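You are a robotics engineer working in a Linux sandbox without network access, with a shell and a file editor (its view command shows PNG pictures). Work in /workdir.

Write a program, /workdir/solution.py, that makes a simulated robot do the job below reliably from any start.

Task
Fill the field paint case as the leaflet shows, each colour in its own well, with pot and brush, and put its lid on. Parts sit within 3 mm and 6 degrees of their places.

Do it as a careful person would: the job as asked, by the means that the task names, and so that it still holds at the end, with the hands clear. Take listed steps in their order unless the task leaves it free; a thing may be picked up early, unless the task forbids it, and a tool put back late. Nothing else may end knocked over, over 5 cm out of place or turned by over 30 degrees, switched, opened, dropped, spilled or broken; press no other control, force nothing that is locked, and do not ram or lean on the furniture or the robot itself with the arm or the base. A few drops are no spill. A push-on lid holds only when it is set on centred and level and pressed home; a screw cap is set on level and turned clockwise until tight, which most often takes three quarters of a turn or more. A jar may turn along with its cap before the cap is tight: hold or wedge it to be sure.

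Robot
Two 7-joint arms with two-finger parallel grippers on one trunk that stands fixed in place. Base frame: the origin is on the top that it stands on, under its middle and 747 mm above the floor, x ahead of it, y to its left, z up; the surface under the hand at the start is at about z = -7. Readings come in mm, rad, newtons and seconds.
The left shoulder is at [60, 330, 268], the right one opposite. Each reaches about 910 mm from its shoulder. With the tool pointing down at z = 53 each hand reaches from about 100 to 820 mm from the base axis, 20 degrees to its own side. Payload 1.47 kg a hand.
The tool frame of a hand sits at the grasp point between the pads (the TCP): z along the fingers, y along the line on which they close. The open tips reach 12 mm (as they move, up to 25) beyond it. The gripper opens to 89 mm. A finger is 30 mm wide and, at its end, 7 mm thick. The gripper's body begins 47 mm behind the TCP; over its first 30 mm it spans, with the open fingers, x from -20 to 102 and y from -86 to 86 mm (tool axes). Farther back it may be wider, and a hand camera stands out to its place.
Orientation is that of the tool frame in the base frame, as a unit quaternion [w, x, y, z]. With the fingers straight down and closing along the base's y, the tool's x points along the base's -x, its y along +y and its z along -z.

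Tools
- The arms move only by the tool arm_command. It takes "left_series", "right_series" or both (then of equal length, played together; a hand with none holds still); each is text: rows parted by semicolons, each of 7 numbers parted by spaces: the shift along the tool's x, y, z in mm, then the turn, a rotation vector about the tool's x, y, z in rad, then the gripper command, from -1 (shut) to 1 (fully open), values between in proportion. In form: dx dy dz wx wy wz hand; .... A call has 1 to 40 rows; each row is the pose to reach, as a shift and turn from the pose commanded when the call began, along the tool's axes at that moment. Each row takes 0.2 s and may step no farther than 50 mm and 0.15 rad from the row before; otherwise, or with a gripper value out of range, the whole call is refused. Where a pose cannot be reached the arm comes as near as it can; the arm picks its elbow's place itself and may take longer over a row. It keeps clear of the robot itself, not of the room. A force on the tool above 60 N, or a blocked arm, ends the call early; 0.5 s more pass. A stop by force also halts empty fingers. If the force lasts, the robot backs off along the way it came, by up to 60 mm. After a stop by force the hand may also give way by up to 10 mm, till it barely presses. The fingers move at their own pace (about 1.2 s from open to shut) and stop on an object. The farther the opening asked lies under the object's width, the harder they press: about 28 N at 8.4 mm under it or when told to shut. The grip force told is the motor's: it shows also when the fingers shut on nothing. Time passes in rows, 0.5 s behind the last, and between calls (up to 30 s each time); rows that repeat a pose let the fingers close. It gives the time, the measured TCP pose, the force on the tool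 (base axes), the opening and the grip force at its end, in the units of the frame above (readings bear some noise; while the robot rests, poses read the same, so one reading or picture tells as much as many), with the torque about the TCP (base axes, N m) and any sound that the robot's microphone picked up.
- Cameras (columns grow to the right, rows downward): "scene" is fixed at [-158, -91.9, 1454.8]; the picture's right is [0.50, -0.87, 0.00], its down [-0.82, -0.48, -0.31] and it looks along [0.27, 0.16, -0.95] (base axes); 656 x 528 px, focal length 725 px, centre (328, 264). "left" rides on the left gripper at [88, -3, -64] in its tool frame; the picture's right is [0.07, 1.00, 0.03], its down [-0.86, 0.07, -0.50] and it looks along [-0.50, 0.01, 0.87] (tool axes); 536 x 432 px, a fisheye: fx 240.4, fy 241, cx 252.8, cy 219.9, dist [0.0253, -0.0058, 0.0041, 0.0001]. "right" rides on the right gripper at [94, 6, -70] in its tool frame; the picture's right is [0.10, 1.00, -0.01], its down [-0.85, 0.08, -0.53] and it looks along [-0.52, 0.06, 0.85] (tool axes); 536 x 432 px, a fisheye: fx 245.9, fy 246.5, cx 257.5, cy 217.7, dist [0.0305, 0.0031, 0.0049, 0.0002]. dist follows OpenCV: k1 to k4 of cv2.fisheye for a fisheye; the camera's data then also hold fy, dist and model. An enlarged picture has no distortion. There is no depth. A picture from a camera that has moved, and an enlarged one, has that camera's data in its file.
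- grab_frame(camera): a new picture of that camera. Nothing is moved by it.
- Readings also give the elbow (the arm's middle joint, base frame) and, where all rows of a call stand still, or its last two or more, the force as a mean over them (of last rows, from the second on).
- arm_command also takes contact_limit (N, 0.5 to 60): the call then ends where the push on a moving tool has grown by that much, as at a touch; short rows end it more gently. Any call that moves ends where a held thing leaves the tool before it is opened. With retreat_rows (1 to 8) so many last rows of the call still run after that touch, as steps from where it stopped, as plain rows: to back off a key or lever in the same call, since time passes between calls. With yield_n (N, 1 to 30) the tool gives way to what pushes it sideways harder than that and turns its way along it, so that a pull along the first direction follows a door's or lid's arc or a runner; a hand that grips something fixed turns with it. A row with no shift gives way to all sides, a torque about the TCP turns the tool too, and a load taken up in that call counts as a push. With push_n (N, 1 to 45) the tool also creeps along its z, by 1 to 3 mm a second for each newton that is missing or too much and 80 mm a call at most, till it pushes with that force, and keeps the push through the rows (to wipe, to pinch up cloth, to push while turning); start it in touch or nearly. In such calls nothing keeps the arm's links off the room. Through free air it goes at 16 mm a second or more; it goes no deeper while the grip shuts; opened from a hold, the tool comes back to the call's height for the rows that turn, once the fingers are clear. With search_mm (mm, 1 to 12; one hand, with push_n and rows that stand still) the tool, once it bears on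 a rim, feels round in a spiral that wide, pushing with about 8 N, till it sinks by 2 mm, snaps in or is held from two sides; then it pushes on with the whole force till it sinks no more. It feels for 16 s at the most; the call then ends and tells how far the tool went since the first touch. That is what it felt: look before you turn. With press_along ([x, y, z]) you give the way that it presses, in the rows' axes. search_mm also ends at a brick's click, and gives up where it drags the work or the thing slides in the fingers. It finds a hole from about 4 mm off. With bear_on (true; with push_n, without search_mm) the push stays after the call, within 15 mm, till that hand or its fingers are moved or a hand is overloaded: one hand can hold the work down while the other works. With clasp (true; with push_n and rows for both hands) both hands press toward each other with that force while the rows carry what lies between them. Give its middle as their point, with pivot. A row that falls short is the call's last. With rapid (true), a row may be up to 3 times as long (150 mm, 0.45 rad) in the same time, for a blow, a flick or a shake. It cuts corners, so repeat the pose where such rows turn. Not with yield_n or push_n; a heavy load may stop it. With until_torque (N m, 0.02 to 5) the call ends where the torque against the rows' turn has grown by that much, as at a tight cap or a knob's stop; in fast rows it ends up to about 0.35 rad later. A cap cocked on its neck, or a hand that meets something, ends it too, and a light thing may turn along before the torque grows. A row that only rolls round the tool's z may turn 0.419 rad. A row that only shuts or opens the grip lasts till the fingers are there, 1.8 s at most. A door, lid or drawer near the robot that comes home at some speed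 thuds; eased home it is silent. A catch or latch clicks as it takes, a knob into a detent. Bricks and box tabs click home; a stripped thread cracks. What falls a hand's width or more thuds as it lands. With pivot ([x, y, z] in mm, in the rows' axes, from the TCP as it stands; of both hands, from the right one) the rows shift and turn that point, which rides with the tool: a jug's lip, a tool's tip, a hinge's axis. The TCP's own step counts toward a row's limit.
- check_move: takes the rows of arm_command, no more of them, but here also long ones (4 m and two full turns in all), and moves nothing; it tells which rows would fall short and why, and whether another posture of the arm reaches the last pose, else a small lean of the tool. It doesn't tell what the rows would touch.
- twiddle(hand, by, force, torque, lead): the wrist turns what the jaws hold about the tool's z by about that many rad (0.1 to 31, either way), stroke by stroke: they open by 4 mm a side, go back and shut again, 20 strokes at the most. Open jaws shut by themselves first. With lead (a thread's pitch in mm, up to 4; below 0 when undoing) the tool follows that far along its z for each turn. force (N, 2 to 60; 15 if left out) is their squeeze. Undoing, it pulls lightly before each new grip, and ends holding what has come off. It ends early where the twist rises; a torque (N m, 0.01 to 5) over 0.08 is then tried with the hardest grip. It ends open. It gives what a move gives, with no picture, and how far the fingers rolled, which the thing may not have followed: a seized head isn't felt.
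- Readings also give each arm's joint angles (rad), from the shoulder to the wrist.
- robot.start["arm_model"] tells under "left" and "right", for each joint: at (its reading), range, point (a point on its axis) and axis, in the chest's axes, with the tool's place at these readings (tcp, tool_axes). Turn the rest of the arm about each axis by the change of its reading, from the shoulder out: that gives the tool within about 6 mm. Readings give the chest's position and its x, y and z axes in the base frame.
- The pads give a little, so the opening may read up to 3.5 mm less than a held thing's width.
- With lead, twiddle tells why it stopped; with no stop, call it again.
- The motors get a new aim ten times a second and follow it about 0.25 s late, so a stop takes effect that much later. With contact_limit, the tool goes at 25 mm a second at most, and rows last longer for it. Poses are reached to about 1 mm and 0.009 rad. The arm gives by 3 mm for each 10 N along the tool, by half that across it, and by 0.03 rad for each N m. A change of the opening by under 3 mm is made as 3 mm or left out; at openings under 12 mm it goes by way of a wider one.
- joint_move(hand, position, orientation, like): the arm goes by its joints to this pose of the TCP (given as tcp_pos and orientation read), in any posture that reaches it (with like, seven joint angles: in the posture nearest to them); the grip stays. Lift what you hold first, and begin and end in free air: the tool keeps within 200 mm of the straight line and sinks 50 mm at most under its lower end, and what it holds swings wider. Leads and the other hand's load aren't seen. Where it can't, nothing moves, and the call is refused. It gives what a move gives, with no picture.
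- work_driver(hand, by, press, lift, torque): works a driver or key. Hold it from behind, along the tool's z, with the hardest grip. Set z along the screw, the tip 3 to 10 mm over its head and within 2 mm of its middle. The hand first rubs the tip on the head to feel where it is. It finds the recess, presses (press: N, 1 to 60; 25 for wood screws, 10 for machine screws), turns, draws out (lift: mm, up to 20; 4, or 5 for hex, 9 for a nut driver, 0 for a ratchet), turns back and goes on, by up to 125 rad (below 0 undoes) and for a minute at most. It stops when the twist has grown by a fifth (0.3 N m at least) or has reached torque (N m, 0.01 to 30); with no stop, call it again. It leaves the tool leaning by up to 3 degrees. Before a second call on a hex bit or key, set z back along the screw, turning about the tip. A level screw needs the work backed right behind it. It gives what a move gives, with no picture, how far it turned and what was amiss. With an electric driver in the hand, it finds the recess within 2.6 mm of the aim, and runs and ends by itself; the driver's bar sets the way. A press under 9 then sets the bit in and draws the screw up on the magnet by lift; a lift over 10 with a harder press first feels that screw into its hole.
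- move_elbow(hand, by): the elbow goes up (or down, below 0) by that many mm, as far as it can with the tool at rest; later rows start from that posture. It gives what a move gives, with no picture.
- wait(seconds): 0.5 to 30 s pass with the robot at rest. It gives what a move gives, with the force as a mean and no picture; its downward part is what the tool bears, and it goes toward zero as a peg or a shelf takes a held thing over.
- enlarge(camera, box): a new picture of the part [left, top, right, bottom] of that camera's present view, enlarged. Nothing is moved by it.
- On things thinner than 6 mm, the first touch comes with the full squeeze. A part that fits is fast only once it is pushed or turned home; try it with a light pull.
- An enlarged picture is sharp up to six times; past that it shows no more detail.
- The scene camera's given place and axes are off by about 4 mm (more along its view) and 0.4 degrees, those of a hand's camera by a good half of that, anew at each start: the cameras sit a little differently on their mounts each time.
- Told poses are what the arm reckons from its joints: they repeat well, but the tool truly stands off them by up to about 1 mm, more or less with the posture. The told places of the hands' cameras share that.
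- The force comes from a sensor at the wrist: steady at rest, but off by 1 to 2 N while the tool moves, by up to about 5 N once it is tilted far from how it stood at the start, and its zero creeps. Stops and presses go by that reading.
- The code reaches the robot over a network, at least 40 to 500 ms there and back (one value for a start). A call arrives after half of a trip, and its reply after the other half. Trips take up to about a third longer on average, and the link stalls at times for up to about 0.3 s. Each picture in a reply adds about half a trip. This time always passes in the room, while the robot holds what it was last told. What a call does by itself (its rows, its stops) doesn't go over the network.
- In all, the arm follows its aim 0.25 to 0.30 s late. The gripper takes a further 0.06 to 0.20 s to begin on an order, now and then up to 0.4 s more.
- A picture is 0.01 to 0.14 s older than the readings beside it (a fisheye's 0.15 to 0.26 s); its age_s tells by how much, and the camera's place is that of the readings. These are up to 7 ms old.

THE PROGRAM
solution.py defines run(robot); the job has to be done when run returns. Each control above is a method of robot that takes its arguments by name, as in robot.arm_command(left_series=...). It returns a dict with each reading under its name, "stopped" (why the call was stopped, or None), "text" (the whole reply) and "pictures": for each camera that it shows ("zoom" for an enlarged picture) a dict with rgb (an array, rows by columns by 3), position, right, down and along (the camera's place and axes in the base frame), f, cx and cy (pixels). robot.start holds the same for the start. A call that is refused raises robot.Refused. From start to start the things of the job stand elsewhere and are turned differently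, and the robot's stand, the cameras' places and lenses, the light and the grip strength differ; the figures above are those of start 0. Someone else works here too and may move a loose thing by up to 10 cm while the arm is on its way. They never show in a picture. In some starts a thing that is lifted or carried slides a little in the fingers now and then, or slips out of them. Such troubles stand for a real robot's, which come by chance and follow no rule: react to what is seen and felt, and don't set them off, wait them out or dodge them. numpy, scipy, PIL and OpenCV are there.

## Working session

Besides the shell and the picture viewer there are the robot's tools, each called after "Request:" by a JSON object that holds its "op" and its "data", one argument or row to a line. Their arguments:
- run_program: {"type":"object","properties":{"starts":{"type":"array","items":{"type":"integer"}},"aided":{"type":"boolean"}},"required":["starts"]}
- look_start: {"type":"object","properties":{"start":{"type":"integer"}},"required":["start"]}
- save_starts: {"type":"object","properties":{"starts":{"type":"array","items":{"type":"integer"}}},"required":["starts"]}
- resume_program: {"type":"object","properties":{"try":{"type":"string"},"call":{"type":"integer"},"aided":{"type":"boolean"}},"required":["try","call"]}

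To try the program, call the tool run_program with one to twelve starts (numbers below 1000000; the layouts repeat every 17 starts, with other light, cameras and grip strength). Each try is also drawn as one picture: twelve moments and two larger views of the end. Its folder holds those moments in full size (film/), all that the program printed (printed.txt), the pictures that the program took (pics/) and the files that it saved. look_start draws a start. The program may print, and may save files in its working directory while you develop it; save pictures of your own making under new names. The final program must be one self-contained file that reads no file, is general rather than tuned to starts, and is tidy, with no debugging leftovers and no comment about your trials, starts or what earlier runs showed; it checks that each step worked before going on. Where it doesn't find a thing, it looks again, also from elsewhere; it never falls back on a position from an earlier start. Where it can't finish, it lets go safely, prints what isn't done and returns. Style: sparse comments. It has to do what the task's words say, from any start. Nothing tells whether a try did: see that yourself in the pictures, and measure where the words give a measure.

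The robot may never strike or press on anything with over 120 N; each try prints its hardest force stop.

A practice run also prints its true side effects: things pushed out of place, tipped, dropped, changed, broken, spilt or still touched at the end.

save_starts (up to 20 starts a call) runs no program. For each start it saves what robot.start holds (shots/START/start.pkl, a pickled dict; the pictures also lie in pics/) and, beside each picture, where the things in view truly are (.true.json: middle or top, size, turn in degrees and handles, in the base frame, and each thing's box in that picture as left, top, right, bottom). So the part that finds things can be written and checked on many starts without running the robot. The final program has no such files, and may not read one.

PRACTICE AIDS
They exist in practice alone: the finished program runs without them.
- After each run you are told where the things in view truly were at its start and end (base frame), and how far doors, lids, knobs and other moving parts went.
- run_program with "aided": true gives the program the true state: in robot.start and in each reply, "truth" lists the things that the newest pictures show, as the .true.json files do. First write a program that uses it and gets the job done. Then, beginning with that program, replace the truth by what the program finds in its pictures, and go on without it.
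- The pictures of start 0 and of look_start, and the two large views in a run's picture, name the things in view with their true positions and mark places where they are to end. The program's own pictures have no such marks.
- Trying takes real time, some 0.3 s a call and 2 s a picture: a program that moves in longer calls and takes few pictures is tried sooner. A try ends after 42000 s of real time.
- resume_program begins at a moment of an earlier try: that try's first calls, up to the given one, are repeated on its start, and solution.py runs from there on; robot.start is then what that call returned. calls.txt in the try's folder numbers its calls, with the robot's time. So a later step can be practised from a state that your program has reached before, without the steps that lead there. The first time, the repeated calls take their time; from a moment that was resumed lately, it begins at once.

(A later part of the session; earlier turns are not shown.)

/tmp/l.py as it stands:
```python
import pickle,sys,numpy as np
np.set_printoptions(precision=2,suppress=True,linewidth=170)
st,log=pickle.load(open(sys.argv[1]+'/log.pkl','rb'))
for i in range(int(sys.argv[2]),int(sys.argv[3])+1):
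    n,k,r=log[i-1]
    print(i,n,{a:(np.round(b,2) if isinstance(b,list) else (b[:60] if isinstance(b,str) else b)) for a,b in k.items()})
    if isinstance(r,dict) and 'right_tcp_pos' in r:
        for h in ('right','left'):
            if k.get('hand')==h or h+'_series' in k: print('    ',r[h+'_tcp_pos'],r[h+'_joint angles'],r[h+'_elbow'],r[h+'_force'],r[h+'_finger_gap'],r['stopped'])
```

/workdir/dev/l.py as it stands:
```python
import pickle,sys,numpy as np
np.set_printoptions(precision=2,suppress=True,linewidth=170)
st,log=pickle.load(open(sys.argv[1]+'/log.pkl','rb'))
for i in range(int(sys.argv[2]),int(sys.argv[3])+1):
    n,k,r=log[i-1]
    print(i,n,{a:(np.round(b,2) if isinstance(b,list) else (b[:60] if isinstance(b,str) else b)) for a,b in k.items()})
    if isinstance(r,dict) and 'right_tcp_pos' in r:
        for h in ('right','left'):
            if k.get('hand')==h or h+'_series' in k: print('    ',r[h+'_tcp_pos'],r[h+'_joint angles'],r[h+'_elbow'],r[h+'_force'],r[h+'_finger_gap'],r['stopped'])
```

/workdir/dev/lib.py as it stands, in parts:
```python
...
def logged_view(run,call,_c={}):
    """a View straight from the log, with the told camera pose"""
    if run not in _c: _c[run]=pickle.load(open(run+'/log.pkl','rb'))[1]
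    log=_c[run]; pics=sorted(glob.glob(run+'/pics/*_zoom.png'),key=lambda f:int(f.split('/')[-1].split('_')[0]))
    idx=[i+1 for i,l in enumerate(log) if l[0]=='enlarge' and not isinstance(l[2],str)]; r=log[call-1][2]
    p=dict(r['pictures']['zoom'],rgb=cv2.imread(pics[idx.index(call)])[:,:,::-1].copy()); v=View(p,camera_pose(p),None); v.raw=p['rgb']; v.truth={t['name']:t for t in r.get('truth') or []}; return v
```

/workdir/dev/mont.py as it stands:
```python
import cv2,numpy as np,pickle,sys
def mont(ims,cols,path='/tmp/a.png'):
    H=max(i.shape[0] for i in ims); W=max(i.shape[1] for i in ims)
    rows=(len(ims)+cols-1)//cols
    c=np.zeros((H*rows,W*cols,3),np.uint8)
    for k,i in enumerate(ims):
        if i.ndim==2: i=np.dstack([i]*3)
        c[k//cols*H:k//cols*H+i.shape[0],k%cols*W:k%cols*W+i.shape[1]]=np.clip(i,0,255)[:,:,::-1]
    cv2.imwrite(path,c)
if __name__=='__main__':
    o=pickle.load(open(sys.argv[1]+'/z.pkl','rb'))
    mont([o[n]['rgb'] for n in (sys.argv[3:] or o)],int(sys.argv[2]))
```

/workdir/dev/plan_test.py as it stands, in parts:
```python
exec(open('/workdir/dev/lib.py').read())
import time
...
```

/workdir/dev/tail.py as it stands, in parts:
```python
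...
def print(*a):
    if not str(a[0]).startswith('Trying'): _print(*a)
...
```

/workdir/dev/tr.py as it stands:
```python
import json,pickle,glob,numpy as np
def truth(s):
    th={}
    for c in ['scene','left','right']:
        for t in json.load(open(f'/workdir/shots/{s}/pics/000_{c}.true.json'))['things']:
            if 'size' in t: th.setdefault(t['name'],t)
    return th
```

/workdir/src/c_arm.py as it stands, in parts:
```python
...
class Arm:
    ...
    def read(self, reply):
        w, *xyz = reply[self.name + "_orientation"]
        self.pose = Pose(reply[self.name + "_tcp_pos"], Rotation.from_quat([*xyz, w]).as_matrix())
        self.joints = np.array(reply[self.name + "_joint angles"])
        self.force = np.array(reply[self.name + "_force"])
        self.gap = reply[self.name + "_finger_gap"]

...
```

```bash
cd /workdir && for c in 851 880 909 970; do python dev/l.py runs/024_start16 $((c-1)) $((c+1)) | cut -c1-190; echo; done; python dev/l.py runs/024_start8 674 676 | cut -c1-190; grep -n "^#8[0-9][0-9] \|^#9[0-9][0-9] " runs/024_start16/notes.txt | cut -c1-150 | head -60
```

```text
850 arm_command {'right_series': '-1.64179 -0.37638 14.08873 0.00001 0.00639 0.00160 -0.50999;'}
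     [256.6, 73.0, 63.1] [1.061, 0.204, 0.056, 2.32, -0.023, 0.616, -0.276] [112.0, -231.9, 544.0] [-0.7, -1.1, 0.8] 21.2 None
851 arm_command {'right_series': '-0.00000 0.00000 4.40000 0.00000 0.00000 0.00000 -0.50999;0.', 'contact_limit': 7}
     [257.2, 73.9, 50.9] [1.052, 0.236, 0.063, 2.323, -0.019, 0.579, -0.283] [115.9, -224.9, 541.0] [-0.5, -0.9, 1.2] 21.2 stopped in row 5 (right hand): the force on the tool changed by as 
852 arm_command {'right_series': '0.00000 0.00000 0.00000 0.00000 0.00000 0.00000 -0.50999;0.0'}
     [256.3, 73.7, 51.0] [1.054, 0.234, 0.063, 2.327, -0.021, 0.578, -0.278] [115.9, -224.9, 541.0] [-0.4, -1.1, 2.1] 21.2 None

879 arm_command {'left_series': '0.07209 0.14406 13.04963 -0.00020 0.00001 0.01656 -0.50999;0'}
     [257.4, 75.5, 63.8] [0.894, -0.168, 0.016, 2.777, 0.026, 0.524, -0.855] [61.0, 327.0, 566.1] [0.2, -1.3, -0.2] 22.0 None
880 arm_command {'left_series': '-0.00000 0.00000 4.40000 0.00000 0.00000 0.00000 -0.50999;0.', 'contact_limit': 7}
     [258.2, 74.9, 51.6] [0.892, -0.119, 0.016, 2.777, 0.03, 0.475, -0.859] [70.0, 316.1, 564.9] [0.4, -1.1, 0.4] 22.0 stopped in row 5 (left hand): the force on the tool changed by as much 
881 arm_command {'left_series': '0.00000 0.00000 0.00000 0.00000 0.00000 0.00000 -0.50999;0.0'}
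     [258.2, 75.0, 51.6] [0.892, -0.119, 0.017, 2.777, 0.03, 0.475, -0.859] [70.0, 316.1, 564.9] [0.2, -1.0, 0.0] 22.0 None

908 arm_command {'right_series': '0.58829 -1.17800 13.00033 0.00000 -0.00000 -0.00696 -0.50999'}
     [254.6, 63.0, 63.0] [0.876, 0.183, 0.232, 2.354, -0.072, 0.609, -0.244] [117.1, -243.0, 547.0] [-0.3, -0.8, 1.1] 21.2 None
909 arm_command {'right_series': '0.00000 0.00000 4.40000 0.00000 0.00000 0.00000 -0.50999;0.0', 'contact_limit': 7}
     [255.5, 63.5, 51.1] [0.874, 0.216, 0.23, 2.358, -0.086, 0.576, -0.237] [123.0, -236.0, 542.9] [-0.5, -1.9, 2.8] 21.2 stopped in row 5 (right hand): the force on the tool changed by as m
910 arm_command {'right_series': '0.00000 0.00000 0.00000 0.00000 0.00000 0.00000 -0.50999;0.0'}
     [255.5, 63.4, 51.1] [0.874, 0.216, 0.23, 2.358, -0.086, 0.576, -0.237] [123.0, -236.0, 542.9] [-0.3, -1.7, 3.1] 21.2 None

969 arm_command {'left_series': '-0.00834 0.17612 12.99999 -0.00048 0.00000 0.05965 -0.50999;'}
     [255.4, 62.6, 64.2] [0.946, -0.136, -0.01, 2.742, 0.014, 0.529, -0.866] [67.2, 321.1, 564.9] [-0.9, -0.9, 0.0] 22.0 None
970 arm_command {'left_series': '0.00000 0.00000 4.40000 0.00000 0.00000 0.00000 -0.50999;0.0', 'contact_limit': 7}
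     [256.0, 61.7, 51.5] [0.944, -0.089, -0.007, 2.744, 0.019, 0.482, -0.871] [76.2, 308.9, 565.0] [0.2, -0.8, 0.5] 22.0 stopped in row 5 (left hand): the force on the tool changed by as muc
971 arm_command {'left_series': '0.00000 0.00000 0.00000 0.00000 0.00000 0.00000 -0.50999;0.0'}
     [254.8, 61.6, 51.7] [0.944, -0.093, -0.005, 2.747, 0.017, 0.482, -0.867] [75.0, 310.0, 564.9] [-0.3, -0.7, 1.4] 22.0 None

674 arm_command {'right_series': '-2.97703 -0.62315 13.36948 0.00005 0.01065 0.00989 -0.51744;'}
     [275.0, 118.3, 61.4] [1.077, 0.34, 0.047, 2.124, -0.023, 0.681, -0.185] [128.0, -199.0, 526.9] [0.7, 1.2, -0.7] 21.1 None
675 arm_command {'right_series': '0.00000 0.00000 4.40000 0.00000 0.00000 0.00000 -0.51744;0.0', 'contact_limit': 7}
     [276.6, 119.9, 48.7] [1.072, 0.372, 0.051, 2.121, -0.024, 0.653, -0.188] [132.0, -191.9, 522.0] [0.6, 0.4, 2.4] 21.1 stopped in row 5 (right hand): the force on the tool changed by as m
676 arm_command {'right_series': '0.00000 0.00000 0.00000 0.00000 0.00000 0.00000 -0.51744;0.0'}
     [275.3, 119.3, 48.8] [1.073, 0.37, 0.051, 2.126, -0.024, 0.651, -0.185] [130.9, -193.1, 522.2] [0.2, -1.3, 6.2] 21.1 None
295:#802 t929 gap 11.60 [ 0.1 -1.2 -0.1]
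296:#808 t938 held brush 0.53 [-0.8 -0.   0.   0.  -0.   0. ] 11.60
297:#809 t938 case 0.76 [-0.2  0.4  0.   0.  -0.  -0.1]
298:#812 t943 insert brush -0.37 [-0.1 -1.  -0.3] [ 0.4  0.7 -0.4  0.1 -0.2 -0.1]
299:#816 t948 case 0.77 [ 0. -0. -0.  0. -0. -0.]
300:#817 t948 exam brush [256.69  67.39  18.1 ] 0.49 0.10 [ 0.6 -0.4  0.  -0.  -0.  -3.6]
301:#817 t948 TROUBLE the brush is not where it was
302:#824 t954 exam brush [255.43  67.47  12.77] 0.88 0.00 [-0.   0.3 -0.  -0.  -0.  -0.3]
303:#828 t958 exam brush [255.69  67.47  12.77] 0.86 0.00 [-1.6 -2.3  0.  -0.   0.   0.2]
304:#832 t962 exam brush [255.69  67.47  12.77] 0.86 0.00 [ 3.  -2.1  0.  -0.  -0.  -0.1]
305:#836 t966 exam brush [255.69  67.47  12.77] 0.70 0.00 [-1.7  3.   0.  -0.   0.   0.4]
306:#836 t966 crossed 3 [255.72  65.99  18.57] 0.92 [ 3.1  2.6  5.8 -0.  -0.4 -0.3] [25, 25, -25]
307:#840 t972 grip brush right 11.27 11.76 5.00 [  8.3   0.  -23.4   0.    0.    0. ]
308:#847 t982 case 0.83 [-0.3 -0.1 -0.7 -0.  -0.   0.2]
309:#848 t982 exam brush [256.48  67.59  17.44] 0.80 0.00 [ 3.1 -0.9 -0.   0.   0.  -0.2]
310:#848 t982 ASKEW brush [ 3.1 -0.9 -0.   0.   0.  -0.2]
311:#851 t986 TROUBLE the right hand met something
312:#861 t1000 exam brush [255.13  64.71  17.44] 0.83 0.00 [-2.2  0.1 -0.   0.   0.   0.6]
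313:#865 t1004 exam brush [255.13  64.71  17.44] 0.79 0.00 [-0.9  0.2 -0.  -0.   0.  -0.1]
314:#869 t1009 exam brush [255.13  64.71  17.44] 0.78 0.00 [-2.4  0.9 -0.  -0.  -0.  -0.3]
315:#869 t1009 crossed 3 [256.11  66.41  18.42] 0.89 [ 0.3  0.6  1.  -0.  -0.7 -0.5] [25, 25, -25]
316:#871 t1009 grip brush left 11.47 11.76 5.00 [   8.3    0.   -23.4   -0.    -0.  -180. ]
317:#877 t1016 exam brush [256.11  66.41  18.42] 0.74 0.69 [ 0.1 -0.3 -0.  -0.  -0.  -0.9]
318:#880 t1019 TROUBLE the left hand met something
319:#887 t1027 exam brush [255.81  66.38  18.37] 0.86 0.69 [-0.2  0.1  0.   0.  -0.   1.5]
320:#891 t1031 exam brush [255.81  66.38  18.37] 0.79 0.69 [ 1.  -0.2 -0.   0.   0.   1. ]
321:#895 t1036 exam brush [255.81  66.38  18.37] 0.69 0.00 [-0.5  0.3 -0.8  0.   0.7  1.4]
322:#895 t1036 crossed 3 [255.7   66.16  18.65] 0.93 [ 0.4 -0.2  0.3  0.   0.7 -1.1] [25, 25, -25]
323:#899 t1041 grip brush right 11.13 11.76 5.00 [ -2.9   0.  -20.4   0.    0.    0. ]
324:#906 t1051 exam brush [256.61  64.94  20.99] 0.79 0.01 [-0.6 -1.2 -0.  -0.  -0.   0.4]
325:#909 t1054 TROUBLE the right hand met something
326:#919 t1070 exam brush [255.53  65.72  20.99] 0.77 0.00 [-0.3  1.4 -0.  -0.  -0.   0.3]
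327:#923 t1074 exam brush [255.53  65.72  20.99] 0.79 0.01 [ 0.   1.4 -0.   0.  -0.  -0.1]
328:#927 t1079 exam brush [255.53  65.72  20.99] 0.59 0.00 [-0.3 -1.2 -0.  -0.  -0.   0.8]
329:#927 t1079 crossed 3 [255.64  66.42  18.49] 0.91 [-0.7 -1.4 -2.5  0.  -0.5  0.1] [25, 24, -24]
330:#931 t1084 grip brush right 15.38 11.76 5.00 [ 20.8   0.  -23.4   0.    0.    0. ]
331:#938 t1096 exam brush [255.64  66.42  18.49] 0.80 0.45 [ 2.1 -0.1 -0.  -0.  -0.  -0.1]
332:#941 t1099 TROUBLE the right hand met something
333:#951 t1113 exam brush [255.22  64.4   18.49] 0.85 0.45 [-2.3  0.4  0.   0.  -0.   0.7]
334:#955 t1117 exam brush [255.22  64.4   18.49] 0.79 0.45 [-1.2  0.1  0.   0.   0.   0.1]
335:#959 t1122 exam brush [255.22  64.4   18.49] 0.74 0.45 [-2.   0.1  0.  -0.  -0.  -0.2]
336:#959 t1122 crossed 3 [255.88  66.2   18.67] 0.89 [ 0.4 -0.   0.2 -0.  -0.  -0.9] [25, 25, -25]
337:#961 t1122 grip brush left 15.42 11.76 5.00 [  -4.2    0.   -23.4   -0.    -0.  -180. ]
338:#967 t1129 exam brush [255.88  66.2   18.67] 0.51 0.46 [-0.   0.1 -0.  -0.  -0.  -3.4]
339:#970 t1132 TROUBLE the left hand met something
340:#977 t1140 exam brush [255.93  66.19  18.67] 0.83 0.46 [ 0.2 -0.2 -0.   0.  -0.   4.4]
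341:#981 t1144 exam brush [255.93  66.19  18.67] 0.79 0.46 [ 0.8 -0.  -0.   0.   0.   3.7]
342:#985 t1148 exam brush [255.93  66.19  18.67] 0.67 0.46 [-0.  -0.5 -0.   0.  -0.   3.9]
343:#985 t1148 crossed 3 [255.84  66.07  18.59] 0.90 [-0.   0.1 -0.1 -0.  -0.4 -0.5] [25, 25, -25]
344:#987 t1148 grip brush left 15.52 11.76 5.00 [  20.8    0.   -23.4   -0.    -0.  -180. ]
345:#993 t1155 exam brush [255.84  66.07  18.59] 0.76 0.89 [-0.1  0.   0.  -0.  -0.  -1. ]
346:#997 t1160 gap 11.60 [-0.5 -0.4  0. ]
```

```bash
cd /workdir && cat dev/tt.py; cat > dev/endtruth.py <<'E'
import pickle,sys,glob,numpy as np
np.set_printoptions(precision=2,suppress=True,linewidth=170)
for d in sorted(sum((glob.glob('/workdir/runs/%03d_*'%int(a)) for a in sys.argv[1:]),[])):
    st,log=pickle.load(open(d+'/log.pkl','rb'))
    last={}
    for i,(n,k,r) in enumerate(log):
        if isinstance(r,dict) and r.get('truth'):
            for t in r['truth']: last[t['name']]=t
    if d.endswith('16'): print([ (k,{a:b for a,b in v.items() if a!='box'}) for k,v in last.items() if 'brush' in k or 'case' in k])
E
python dev/endtruth.py 24; ls runs/024_start16
```

```text
import pickle,sys
st,log=pickle.load(open(sys.argv[1]+'/log.pkl','rb')); a,b=int(sys.argv[2]),int(sys.argv[3])
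last={}
for i,(n,k,r) in enumerate(log):
    if isinstance(r,dict):
        for t in r.get('truth') or []:
            if any(w in t['name'] for w in sys.argv[4:]):
                v={x:y for x,y in t.items() if x not in('name','box','boxes','camera')}
                if last.get(t['name'])!=v and a<=i+1<=b: print(i+1,t['name'][6:14],str(v)[:150])
                last[t['name']]=v
[('red travel brush', {'name': 'red travel brush', 'centre': [255.0, 67.0, 17.0], 'size': [128.0, 12.0, 12.0], 'yaw': -99.0, 'tilt': 22, 'foot_top_z': [10.0, 25.0]}), ('paint case lid', {'name': 'paint case lid', 'centre': [302.0, 27.0, 43.0], 'size': [255.0, 161.0, 30.0], 'yaw': 81.0, 'tilt': 0, 'foot_top_z': [28.0, 58.0]}), ('paint case leaflet', {'name': 'paint case leaflet', 'centre': [630.0, -63.0, 128.0], 'size': [420.0, 193.0, 265.0], 'yaw': -100.0, 'tilt': 0, 'foot_top_z': [-4.0, 261.0]}), ('field paint case', {'name': 'field paint case', 'centre': [302.0, 28.0, 20.0], 'size': [255.0, 161.0, 28.0], 'yaw': -99.0, 'tilt': 0, 'foot_top_z': [6.0, 34.0]})]
calls.txt
film
film.png
log.pkl
notes.txt
pics
printed.txt
solution.py
```

```bash
cd /workdir && cat > dev/endtruth.py <<'E'
import pickle,sys,glob,numpy as np
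np.set_printoptions(precision=2,suppress=True,linewidth=170)
for d in sorted(sum((glob.glob('/workdir/runs/%03d_*'%int(a)) for a in sys.argv[1:]),[])):
    st,log=pickle.load(open(d+'/log.pkl','rb'))
    rows=[]
    for i,(n,k,r) in enumerate(log):
        if isinstance(r,dict) and r.get('truth'):
            T={t['name']:t for t in r['truth']}
            b=[v for k,v in T.items() if 'brush' in k and 'rest' not in k]; c=T.get('field paint case')
            if b and c:
                a=np.radians(c['yaw']); dd=np.subtract(b[0]['centre'],c['centre']); s=c['size'][0]/246
                x,y=dd[0]*np.cos(a)+dd[1]*np.sin(a),-dd[0]*np.sin(a)+dd[1]*np.cos(a)
                o=(round(x+31.56*s,1),round(y+50*s,1),b[0]['yaw']-c['yaw'])
                if abs(o[0])<8 and abs(o[1])<5 and dd[2]<2 and o not in rows: rows.append(o)
    print(d[-11:],[tuple(map(float,r)) for r in rows])
E
python dev/endtruth.py 22 23 24; grep -h "inspect brush" runs/02[234]*/notes.txt
```

```text
/022_start0 [(0.5, 0.1, 0.0), (0.5, -0.9, 0.0)]
/022_start1 [(-0.4, -1.0, 0.0)]
/022_start2 [(0.4, -0.1, 0.0), (0.5, 0.9, 0.0), (1.4, -0.2, 0.0)]
/022_start3 [(1.8, 0.3, 0.0), (1.7, -0.7, 0.0), (0.7, -0.5, 0.0)]
/022_start4 [(1.3, 0.2, 0.0), (1.3, 0.2, -1.0), (2.2, -0.3, 0.0), (1.2, -0.5, 0.0)]
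/022_start5 [(-0.4, -0.6, 0.0), (-0.3, 0.4, 0.0)]
023_start10 [(-0.1, 0.1, 0.0), (-0.3, 1.0, 0.0)]
023_start11 [(1.2, 0.2, 0.0), (1.3, -0.8, 0.0)]
023_start12 [(0.0, 0.6, 0.0), (-0.1, -0.4, 0.0), (0.9, -0.5, 0.0)]
/023_start6 [(-1.2, 0.2, 0.0), (-1.0, -0.8, 0.0), (-0.1, -0.6, 0.0), (-0.2, 0.4, 0.0)]
/023_start8 [(0.0, 0.2, 1.0), (1.0, 0.5, 0.0)]
/023_start9 [(1.1, 0.7, 0.0), (1.2, -1.3, 0.0)]
024_start14 [(0.3, 0.2, 0.0), (0.3, -0.8, 0.0), (-0.7, -0.8, 0.0), (-0.7, 0.2, 0.0)]
024_start15 [(-3.7, 0.2, -1.0), (-1.7, 0.1, 0.0), (-0.7, -0.0, 0.0)]
024_start16 [(0.2, 1.1, 0.0), (0.6, -0.8, 0.0), (1.5, -0.7, -1.0), (1.4, 0.3, 0.0), (1.5, -0.7, 0.0)]
/024_start7 []
/024_start8 [(2.7, 1.9, 0.0), (3.2, -0.0, 0.0), (2.0, 0.7, 0.0)]
/024_start9 [(2.1, 0.7, 1.0), (2.2, -1.3, 0.0), (1.2, -1.3, 0.0), (2.2, -0.3, 0.0), (2.1, 0.7, 0.0)]
#700 t913 inspect brush ok [ 0.3 -0.7 -0.   0.  -0.   0.1]
#799 t1039 inspect brush ok [-1.  -0.5 -0.   0.  -0.   0. ]
#641 t731 inspect brush ok [ 1.2  0.2 -0.  -0.  -0.  -0. ]
#750 t1049 inspect brush ok [ 1.1 -1.2 -0.   0.  -0.   1. ]
#563 t808 inspect brush ok [ 0.9 -0.2 -0.   0.  -0.   0.1]
#665 t836 inspect brush ok [-0.5  0.2 -0.   0.  -0.   0.2]
#696 t862 inspect brush ok [-0.5  0.2 -0.   0.  -0.   0.2]
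#706 t952 inspect brush ok [-0.4  0.4 -0.   0.  -0.   0.4]
#741 t960 inspect brush ok [ 0.2 -0.5 -0.  -0.  -0.  -0.1]
#766 t980 inspect brush ok [ 0.2 -0.5 -0.  -0.  -0.  -0.1]
#791 t997 inspect brush ok [ 0.2 -0.5 -0.  -0.  -0.  -0.1]
#612 t766 inspect brush ok [ 0.9 -0.9 -0.  -0.  -0.  -0. ]
#1149 t2230 inspect brush ok [-1.2 -0.2 -0.   0.  -0.   1.7]
#1273 t2398 inspect brush ok [-1.1 -0.2 -0.   0.  -0.   1.7]
#1740 t1241 inspect brush ok [ 0.6  0.1 -0.   0.  -0.   1.3]
#3002 t1737 inspect brush ok [ 0.6  0.1 -0.   0.  -0.   1.2]
#4264 t2232 inspect brush ok [ 0.6  0.1 -0.  -0.   0.   1.4]
#842 t1212 inspect brush ok [ 1.3 -1.1 -0.   0.  -0.   1.6]
#979 t1378 inspect brush ok [ 1.3 -1.2 -0.   0.  -0.   1.4]
#1102 t1537 inspect brush ok [ 1.1 -1.  -0.  -0.  -0.  -0.3]
#766 t1026 inspect brush ok [-0.  -0.8 -0.   0.  -0.   0.3]
#915 t1199 inspect brush ok [-0.4 -0.6 -0.   0.  -0.   0.4]
#1057 t1211 inspect brush ok [ 1.  -0.6 -0.   0.  -0.   1.6]
#1091 t1244 inspect brush ok [ 0.9 -0.5 -0.  -0.   0.   1.5]
#765 t956 inspect brush ok [ 1.8  0.  -0.  -0.   0.   1.5]
#857 t912 inspect brush ok [ 1.2 -1.3 -0.   0.  -0.   1.5]
#959 t1013 inspect brush ok [ 1.2  0.3 -0.   0.  -0.   1.5]
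```

```bash
cd /workdir && for s in 8 9 15 16 14; do echo == $s; grep "brush" runs/024_start$s/notes.txt | grep -v exam | cut -c1-140 | head -9; done; cat dev/lib.py; cat src/b_view.py
```

```text
== 8
#619 t788 grip brush left 11.75 11.43 8.00 [   2.     0.   -20.6   -0.    -0.  -180. ]
#638 t815 held brush 0.46 [-1.4 -1.   0.  -0.   0.   0. ] 11.20
#642 t821 insert brush -0.05 [ 0.  -1.   1.4] [ 0.6  0.1 -0.   0.1  0.2  0.2]
#647 t825 ASKEW brush [ 2.6 -0.4 -0.  -0.  -0.  -0.9]
#664 t847 grip brush right 12.07 11.43 5.00 [  6.1   0.  -23.6   0.    0.    0. ]
#672 t858 ASKEW brush [ 4.9 -1.  -0.   0.   0.  -0.3]
#695 t885 grip brush left 12.22 11.43 5.00 [   8.1    0.   -23.6   -0.    -0.  -180. ]
#708 t900 held brush 0.58 [-0.8 -0.4  0.   0.  -0.   0. ] 11.20
#712 t906 insert brush -0.36 [-1.4  0.   3.9] [ 0.5 -0.2 -0.4  0.1 -0.1 -0.3]
== 9
#785 t837 grip brush left 12.38 11.25 8.00 [  -0.    -0.   -20.7   -0.    -0.  -180. ]
#801 t860 held brush 0.47 [-0.3 -0.8  0.   0.  -0.   0. ] 11.20
#805 t866 insert brush -0.39 [0.1 0.2 0.8] [ 0.5 -0.1 -0.4 -0.1 -0.1  0.1]
#810 t870 SEATED brush [ 1.3 -0.7  0.  -0.  -0.  -1.1]
#857 t912 inspect brush ok [ 1.2 -1.3 -0.   0.  -0.   1.5]
#959 t1013 inspect brush ok [ 1.2  0.3 -0.   0.  -0.   1.5]
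== 15
#759 t994 grip brush left 12.30 11.82 8.00 [   2.1    0.   -20.4   -0.    -0.  -180. ]
#775 t1020 held brush 0.30 [ 0.   0.1 -0.  -0.   0.   0. ] 11.60
#777 t1022 held brush 0.31 [ 0.   0.1 -0.  -0.   0.   0. ] 11.60
#806 t1067 grip brush left 6.40 11.82 8.00 [   8.4    0.   -20.4   -0.    -0.  -180. ]
#813 t1078 TROUBLE the brush is not where it was
#837 t1108 grip brush right 6.74 11.82 8.00 [  8.4   0.  -20.4   0.    0.    0. ]
#853 t1131 held brush 0.67 [ 1.6 -0.   0.   0.   0.  -0. ] 11.60
#857 t1137 insert brush -0.47 [0.3 1.3 0.2] [ 0.3 -0.3 -0.5 -0.  -0.2 -0.3]
#862 t1141 SEATED brush [ 1.3 -0.6 -0.  -0.  -0.  -0.4]
== 16
#792 t914 grip brush left 11.86 11.76 8.00 [   2.1    0.   -20.4   -0.    -0.  -180. ]
#808 t938 held brush 0.53 [-0.8 -0.   0.   0.  -0.   0. ] 11.60
#812 t943 insert brush -0.37 [-0.1 -1.  -0.3] [ 0.4  0.7 -0.4  0.1 -0.2 -0.1]
#817 t948 TROUBLE the brush is not where it was
#840 t972 grip brush right 11.27 11.76 5.00 [  8.3   0.  -23.4   0.    0.    0. ]
#848 t982 ASKEW brush [ 3.1 -0.9 -0.   0.   0.  -0.2]
#871 t1009 grip brush left 11.47 11.76 5.00 [   8.3    0.   -23.4   -0.    -0.  -180. ]
#899 t1041 grip brush right 11.13 11.76 5.00 [ -2.9   0.  -20.4   0.    0.    0. ]
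#931 t1084 grip brush right 15.38 11.76 5.00 [ 20.8   0.  -23.4   0.    0.    0. ]
== 14
#652 t870 grip brush left 29.31 11.28 8.00 [  -0.    -0.   -20.7   -0.    -0.  -180. ]
#668 t902 held brush 0.33 [-16.    2.6   0.4   0.   -0.    0. ] 11.20
#670 t903 held brush 0.31 [-8.4  2.6  0.4  0.   0.  -0. ] 11.20
#693 t940 grip brush left 24.65 11.28 8.00 [   8.     0.   -20.7   -0.    -0.  -180. ]
#709 t969 held brush 0.39 [ 0.4  0.2  0.   0.   0.  -0. ] 11.20
#713 t975 insert brush 0.00 [ 0.  -1.3 -0.7] [ 1.   0.3  0.  -0.1 -0.1  0.2]
#718 t980 SEATED brush [-0.1 -1.  -0.7  0.  -0.   0.9]
#766 t1026 inspect brush ok [-0.  -0.8 -0.   0.  -0.   0.3]
import glob,sys,pickle
sys.path.insert(0,'/workdir/dev')
from mont import mont
from tr import truth
exec(''.join(open(f).read() for f in sorted(glob.glob('/workdir/src/*.py'))))
np.set_printoptions(precision=2,suppress=True,linewidth=170)
class Fake:
    Refused=KeyError
    def __init__(s,n): s.start=pickle.load(open(f'/workdir/shots/{n}/start.pkl','rb'))
def load_view(k):
    v=View(k,Pose(*k['cam']),Pose(*k['tool'])); v.hidden=np.unpackbits(k['hidden'])[:v.hidden.size].reshape(v.hidden.shape).copy(); v.tag=k['tag']; v.raw=k['rgb']; v.arm=k['arm']; return v
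class End(BaseException): pass
class Replay:
    """feeds a run's recorded replies; VIEWS[call] = View"""
    class Refused(Exception): pass
    def __init__(s,run,upto=10**6):
        s.run=run; s.start,s.log=pickle.load(open(run+'/log.pkl','rb')); s.n=0; s.upto=upto
        s.pics=iter(sorted(glob.glob(run+'/pics/*_zoom.png'),key=lambda f:int(f.split('/')[-1].split('_')[0])))
    def __getattr__(s,name):
        def f(**k):
            if s.n>=min(len(s.log),s.upto): raise End('end')
            n,k0,r=s.log[s.n]; s.n+=1
            if n!=name: raise End(f'diverged at {s.n}: {n} vs {name}')
            if isinstance(r,str): raise s.Refused(r)
            if name=='enlarge': r=dict(r,pictures={'zoom':dict(r['pictures']['zoom'],rgb=cv2.imread(next(s.pics))[:,:,::-1].copy())})
            return r
        return f
def replay(run,upto=10**6,own=True,show=False,keep=0,extra=''):
    """own: use the run's solution.py, else the present one. Gives globals, with ROOM, VIEWS, FRAMES (locals by function name)."""
    text=open(run+'/solution.py' if own else '/workdir/solution.py').read().split('# ---- dev recorder')[0]
    R=Replay(run,upto); G={'VIEWS':{}}; exec(compile(text+extra,'sol','exec'),G)
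    G['Job'].finish=lambda s:0
    G['rel']=rel; G['note']=lambda *a: show and print('#%d'%R.n,*['%.2f'%v if isinstance(v,float) else v for v in a])
    init=G['View'].__init__; rinit=G['Room'].__init__
    def i2(self,p,*a):
        init(self,p,*a); self.raw=p['rgb']
        if R.n>=keep: G['VIEWS'][R.n]=self
    def r2(self,*a): rinit(self,*a); G['ROOM']=self
    G['View'].__init__=i2; G['Room'].__init__=r2
    try: G['run'](R)
    except End as e:
        print(e); tb=e.__traceback__; G['FRAMES']={}
        while tb: G['FRAMES'][tb.tb_frame.f_code.co_name]=dict(tb.tb_frame.f_locals); tb=tb.tb_next
    return G
def rel(a, b):
    d = a.inv @ b; return np.r_[d.p, np.degrees(turn_vector(d.R))].round(1)
def draw(v,outline=None,pose=None,reach=0.5):
    im=v.raw.copy(); im[v.hidden>0]//=2
    if outline:
        for q in v.project(pose(outline.visible(pose.inv(v.camera.p))[0])): cv2.circle(im,(int(q[0]*16),int(q[1]*16)),12,(255,0,0),-1,shift=4)
        for q in outline.match(v,pose,reach)[1]: cv2.circle(im,(int(q[0]*16),int(q[1]*16)),12,(0,255,0),-1,shift=4)
    return im
def logged_view(run,call,_c={}):
    """a View straight from the log, with the told camera pose"""
    if run not in _c: _c[run]=pickle.load(open(run+'/log.pkl','rb'))[1]
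    log=_c[run]; pics=sorted(glob.glob(run+'/pics/*_zoom.png'),key=lambda f:int(f.split('/')[-1].split('_')[0]))
    idx=[i+1 for i,l in enumerate(log) if l[0]=='enlarge' and not isinstance(l[2],str)]; r=log[call-1][2]
    p=dict(r['pictures']['zoom'],rgb=cv2.imread(pics[idx.index(call)])[:,:,::-1].copy()); v=View(p,camera_pose(p),None); v.raw=p['rgb']; v.truth={t['name']:t for t in r.get('truth') or []}; return v
# ---------------------------------------------------------------- pictures and outlines

class View:
    """An enlarged (pinhole) picture with the camera's and the tool's pose."""

    def __init__(self, picture, camera, tool):
        self.rgb = cv2.GaussianBlur(np.asarray(picture["rgb"], np.float32), (0, 0), 0.7)
        self.camera, self.tool, self.f = camera, tool, picture["f"]
        self.centre = np.array([picture["cx"], picture["cy"]]) - 0.5
        self.hidden = np.zeros(self.rgb.shape[:2], np.uint8)

    @cached_property
    def white(self):
        return self.rgb.min(2)

    @cached_property
    def bright(self):
        return 100 * np.log(self.rgb[..., :2].mean(2) + 20)

    @cached_property
    def blue(self):
        return self.rgb[..., 2] - 0.92 * self.rgb[..., 0]

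    @cached_property
    def red(self):
        return 200 * np.maximum(self.rgb[..., 0] - 1.3 * self.rgb[..., 1], 0) / (self.rgb[..., 0] + 60)

    @cached_property
    def warm(self):
        return 200 * (self.rgb[..., 0] - self.rgb[..., 2]) / (self.rgb[..., 0] + self.rgb[..., 2] + 20)

    def project(self, points, camera=None):
        local = (camera or self.camera).inv(points)
        return local[..., :2] / np.maximum(local[..., 2:], 1.0) * self.f + self.centre

    def rays(self, pixels):
        flat = (np.asarray(pixels, float) - self.centre) / self.f
        return np.concatenate([flat, np.ones_like(flat[..., :1])], -1) @ self.camera.R.T

    def on_level(self, pixels, z):
        rays = self.rays(pixels)
        return self.camera.p + rays * (z - self.camera.p[2]) / np.minimum(rays[..., 2:], -0.05)

    def density(self, points):
        """Pixels per mm at these points."""
        return self.f / np.maximum(self.camera.inv(points)[..., 2], 20.0)

    def hide(self, points, margin=2.0):
        hull = cv2.convexHull(np.clip(self.project(points), -4000, 4000).astype(np.int32))
        cv2.fillConvexPoly(self.hidden, hull, 1)
        cv2.polylines(self.hidden, [hull], True, 1, max(1, int(2 * margin * self.density(points.mean(0)))))

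    def hide_boxes(self, boxes, pose, margin=2.0):
        for box in boxes:
            self.hide(pose(corners(*box)), margin)

    def shows(self, pixels):
        at = np.round(pixels).astype(int)
        inside = np.clip(at, 0, np.array(self.hidden.shape[::-1]) - 1)
        return (at == inside).all(-1) & (self.hidden[inside[..., 1], inside[..., 0]] == 0)

    def colours(self, points):
        pixels = self.project(points)
        return sample(self.rgb, pixels[None])[0][self.shows(pixels)]


def sample(image, pixels):
    pixels = pixels.astype(np.float32)
    return cv2.remap(image, pixels[..., 0], pixels[..., 1], cv2.INTER_LINEAR, borderMode=cv2.BORDER_REPLICATE)


def rectangle(size, centre=(0, 0), step=3.0, trim=1.5):
    """Points along a level rectangle, each with its outward normal."""
    half = np.array([*size, 0]) / 2
    for out in (X, Y, -X, -Y):
        along = np.cross(Z, out)
        length = abs(half @ along) - trim
        for t in np.linspace(-length, length, max(2, int(2 * length / step) + 1)):
            yield np.array([*centre, 0]) + out * half + t * along, out


def circle(radius, centre=(0, 0), count=36):
    for k in range(count):
        out = about(Z, 360 * k / count) @ X
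        yield np.array([*centre, 0]) + radius * out, out


FREE = (30, 30, 30, 40, 40, 40)
LEVEL = (30, 30, 30, 0.01, 0.01, 40)
RESTING = (30, 30, 0.01, 0.01, 0.01, 40)
SLIDING = (30, 30, 0.01, 0.01, 0.01, 0.01)


class Outline:
    """The edges of a thing, as steps in one feature of the picture."""

    def __init__(self, feature, scale, contrast=5.0, signed=True):
        self.feature, self.scale, self.contrast, self.signed = feature, scale, contrast, signed
        self.rows = []

    def add(self, point, along, rise, *faces):
        """The feature grows toward rise; each face (normal, least cosine) has to look at the camera."""
        faces = [*faces, (Z, -2), (Z, -2)][:2]
        self.rows.append(np.hstack([point * self.scale, along, rise, *faces[0], *faces[1]]))

    def level_edge(self, point, out, z, rise, *faces):
        self.add(point + z * Z, np.cross(Z, out), rise, *faces)

    def wall(self, ring, facing, rise, z_seen, z_unseen):
        """An upright wall bounds the feature at one height if it is seen, else at another."""
        for point, out in ring:
            self.level_edge(point, out, z_seen, rise * out, (facing * out, 0))
            self.level_edge(point, out, z_unseen, rise * out, (-facing * out, 0))

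    @cached_property
    def table(self):
        return np.array(self.rows)

    def visible(self, eye):
        rows = self.table
        look = unit(eye - rows[:, :3])
        rows = rows[((look * rows[:, 9:12]).sum(1) > rows[:, 12]) & ((look * rows[:, 13:16]).sum(1) > rows[:, 16])]
        return rows[:, :3], rows[:, 3:6], rows[:, 6:9]

    def match(self, view, pose, reach):
        """Model points, the edge pixels found for them, the edges' normals, and how many were sought."""
        points, along, rise = self.visible(pose.inv(view.camera.p))
        pixels = view.project(pose(points))
        shown = view.shows(pixels)
        points, along, rise, pixels = points[shown], along[shown], rise[shown], pixels[shown]
        if not len(points):
            return points, pixels, pixels, 0
        normals = unit(view.project(pose(points + 0.1 * along)) - pixels)[:, ::-1] * [-1, 1]
        normals *= np.sign(((view.project(pose(points + 0.1 * rise)) - pixels) * normals).sum(1))[:, None]
        span = np.clip(reach * view.density(pose(points)), 1.6, 60)[:, None]
        offsets = np.arange(-np.ceil(span.max()) - 2, np.ceil(span.max()) + 2.1, 0.5)
        lines = pixels[:, None] + offsets[:, None] * normals[:, None]
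        beside = 1.5 * normals[:, None, ::-1] * [-1, 1]
        values = sum(sample(getattr(view, self.feature), lines + k * beside) for k in (-1, 0, 1)) / 3
        slope = values[:, 4:] - values[:, :-4]
        slope = slope if self.signed else abs(slope)
        before, here, after, offsets = slope[:, :-2], slope[:, 1:-1], slope[:, 2:], offsets[3:-3]
        peak = (here >= before) & (here > after) & (here > self.contrast) & (abs(offsets) <= span)
        worth = here * (peak & view.shows(lines[:, 3:-3])) * (1 - 0.5 * (offsets / span) ** 2)
        best = np.arange(len(points)), worth.argmax(1)
        bend = np.minimum(before[best] - 2 * here[best] + after[best], -1e-6)
        shift = offsets[best[1]] + 0.25 * (before[best] - after[best]) / bend
        found = worth[best] > 0
        return points[found], (pixels + shift[:, None] * normals)[found], normals[found], len(points)

    def fit(self, views, guess, reaches, give=FREE, fewest=20):
        """The pose that lays the edges on the pictures, and the share of them that is borne out.

        give tells how freely the pose may leave the guess: mm along, degrees about the base axes.
        """
        pose = guess
        stiffness = np.diag(1 / np.r_[give[:3], np.radians(give[3:])] ** 2)
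        for reach in reaches:
            matches = [(view, *self.match(view, pose, reach)) for view in views]
            if sum(len(match[1]) for match in matches) < fewest:
                return guess, 0.0
            for _ in range(4):
                misses, slopes, pixel = map(np.concatenate, zip(*(edge_misses(pose, *m[:4]) for m in matches)))
                weights = 1 / (1 + (misses / np.maximum(reach / 4, 0.4 * pixel)) ** 2)
                drift = np.r_[pose.p - guess.p, cv2.Rodrigues(pose.R @ guess.R.T)[0].ravel()]
                change = -np.linalg.solve((slopes.T * weights) @ slopes + stiffness,
                                          slopes.T @ (weights * misses) + stiffness @ drift)
                pose = Pose(pose.p + change[:3], turn(change[3:]) @ pose.R)
        close = (abs(misses) < 0.4 * reaches[-1] + 0.5 * pixel).sum()
        return pose, close / (sum(match[4] for match in matches) + fewest)


def edge_misses(pose, view, points, pixels, normals):
    """Misses across the edges in mm, their slopes by shift and turn, and the size of a pixel."""
    world = pose(points)
    projected = view.project(world)
    pixel = 1 / view.density(world)
    depthward = -((projected - view.centre) * normals).sum(1) / view.f
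    push = np.c_[normals, depthward] @ view.camera.R.T
    return ((projected - pixels) * normals).sum(1) * pixel, np.c_[push, np.cross(world - pose.p, push)], pixel
```

```bash
cd /workdir && cat > /tmp/m.py <<'E'
exec(open('/workdir/dev/lib.py').read())
ims=[]
for s,c in ((8,638),(9,801),(15,775),(14,668),(14,709),(16,817)):
    v=logged_view(f'/workdir/runs/024_start{s}',c); im=v.raw.copy(); cv2.putText(im,f'{s} {c}',(5,25),0,0.8,(255,255,0),2); ims.append(im)
mont(ims,3)
E
python /tmp/m.py
```

```text
(no output)
```

View /tmp/a.png

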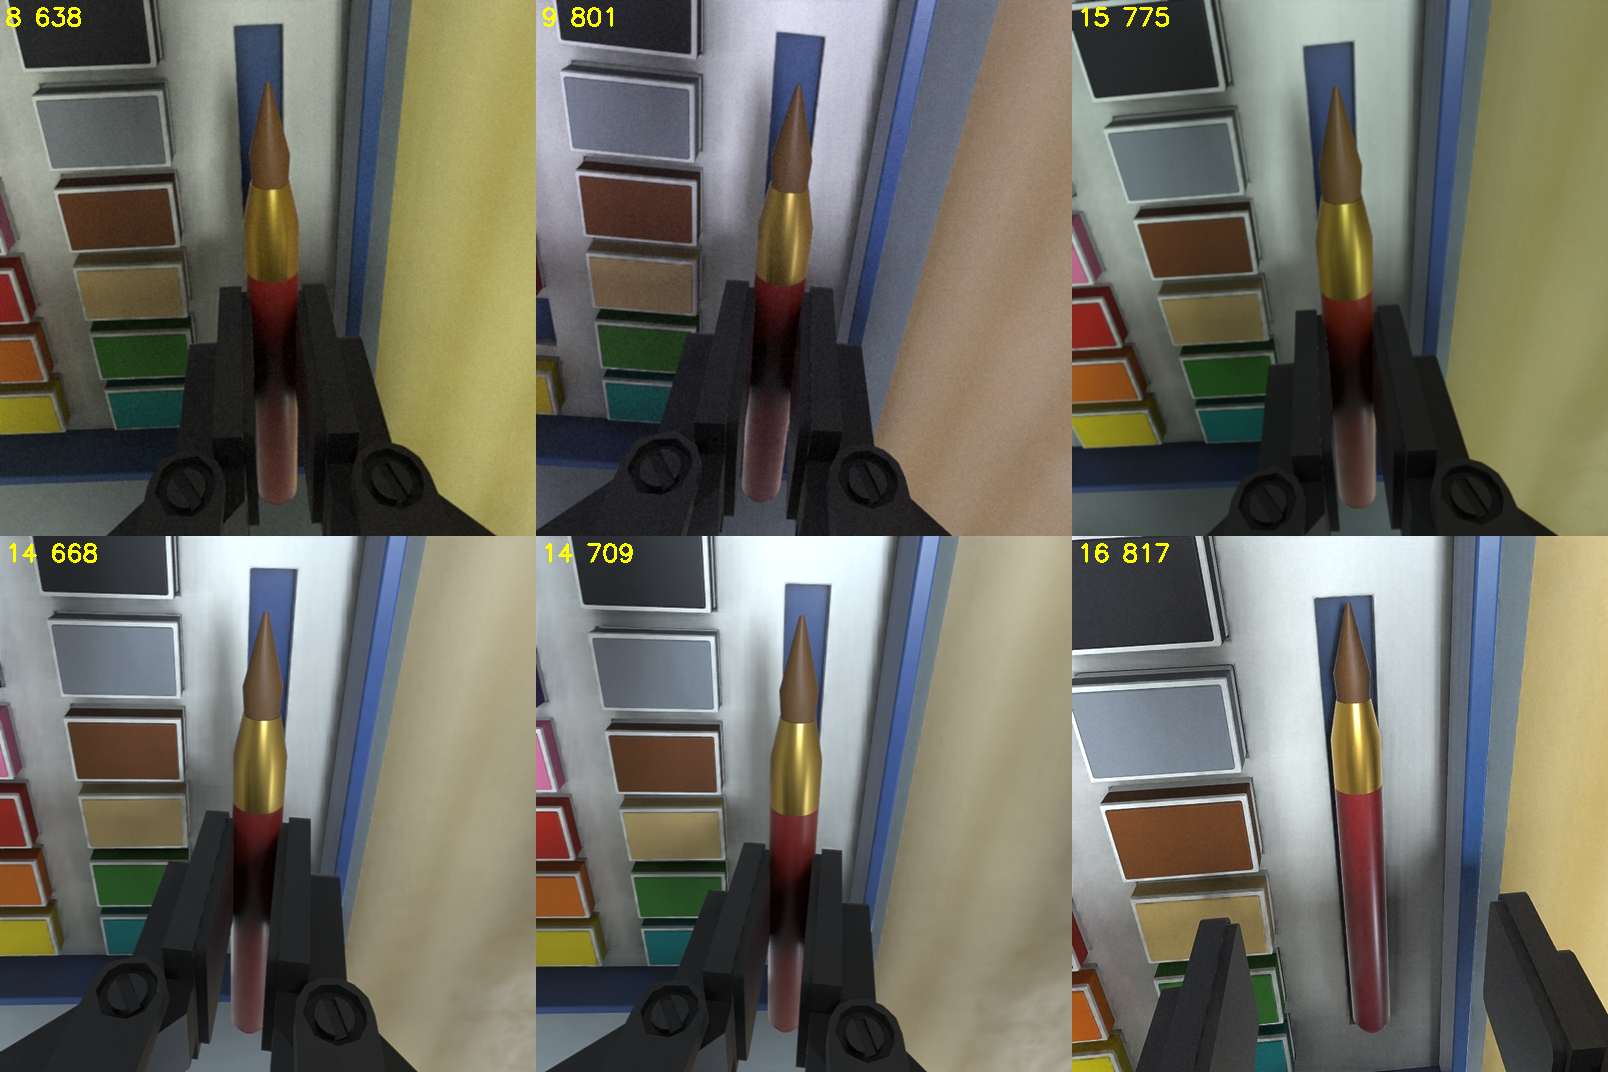

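```bash
cd /workdir && cat > /tmp/m.py <<'E'
exec(open('/workdir/dev/lib.py').read())
ims=[]
for s,c in ((8,672),(16,848),(15,853),(16,861),(16,865),(16,869)):
    v=logged_view(f'/workdir/runs/024_start{s}',c); im=v.raw.copy(); cv2.putText(im,f'{s} {c}',(5,25),0,0.8,(255,255,0),2); ims.append(im)
mont(ims,3)
E
python /tmp/m.py
```

```text
(no output)
```

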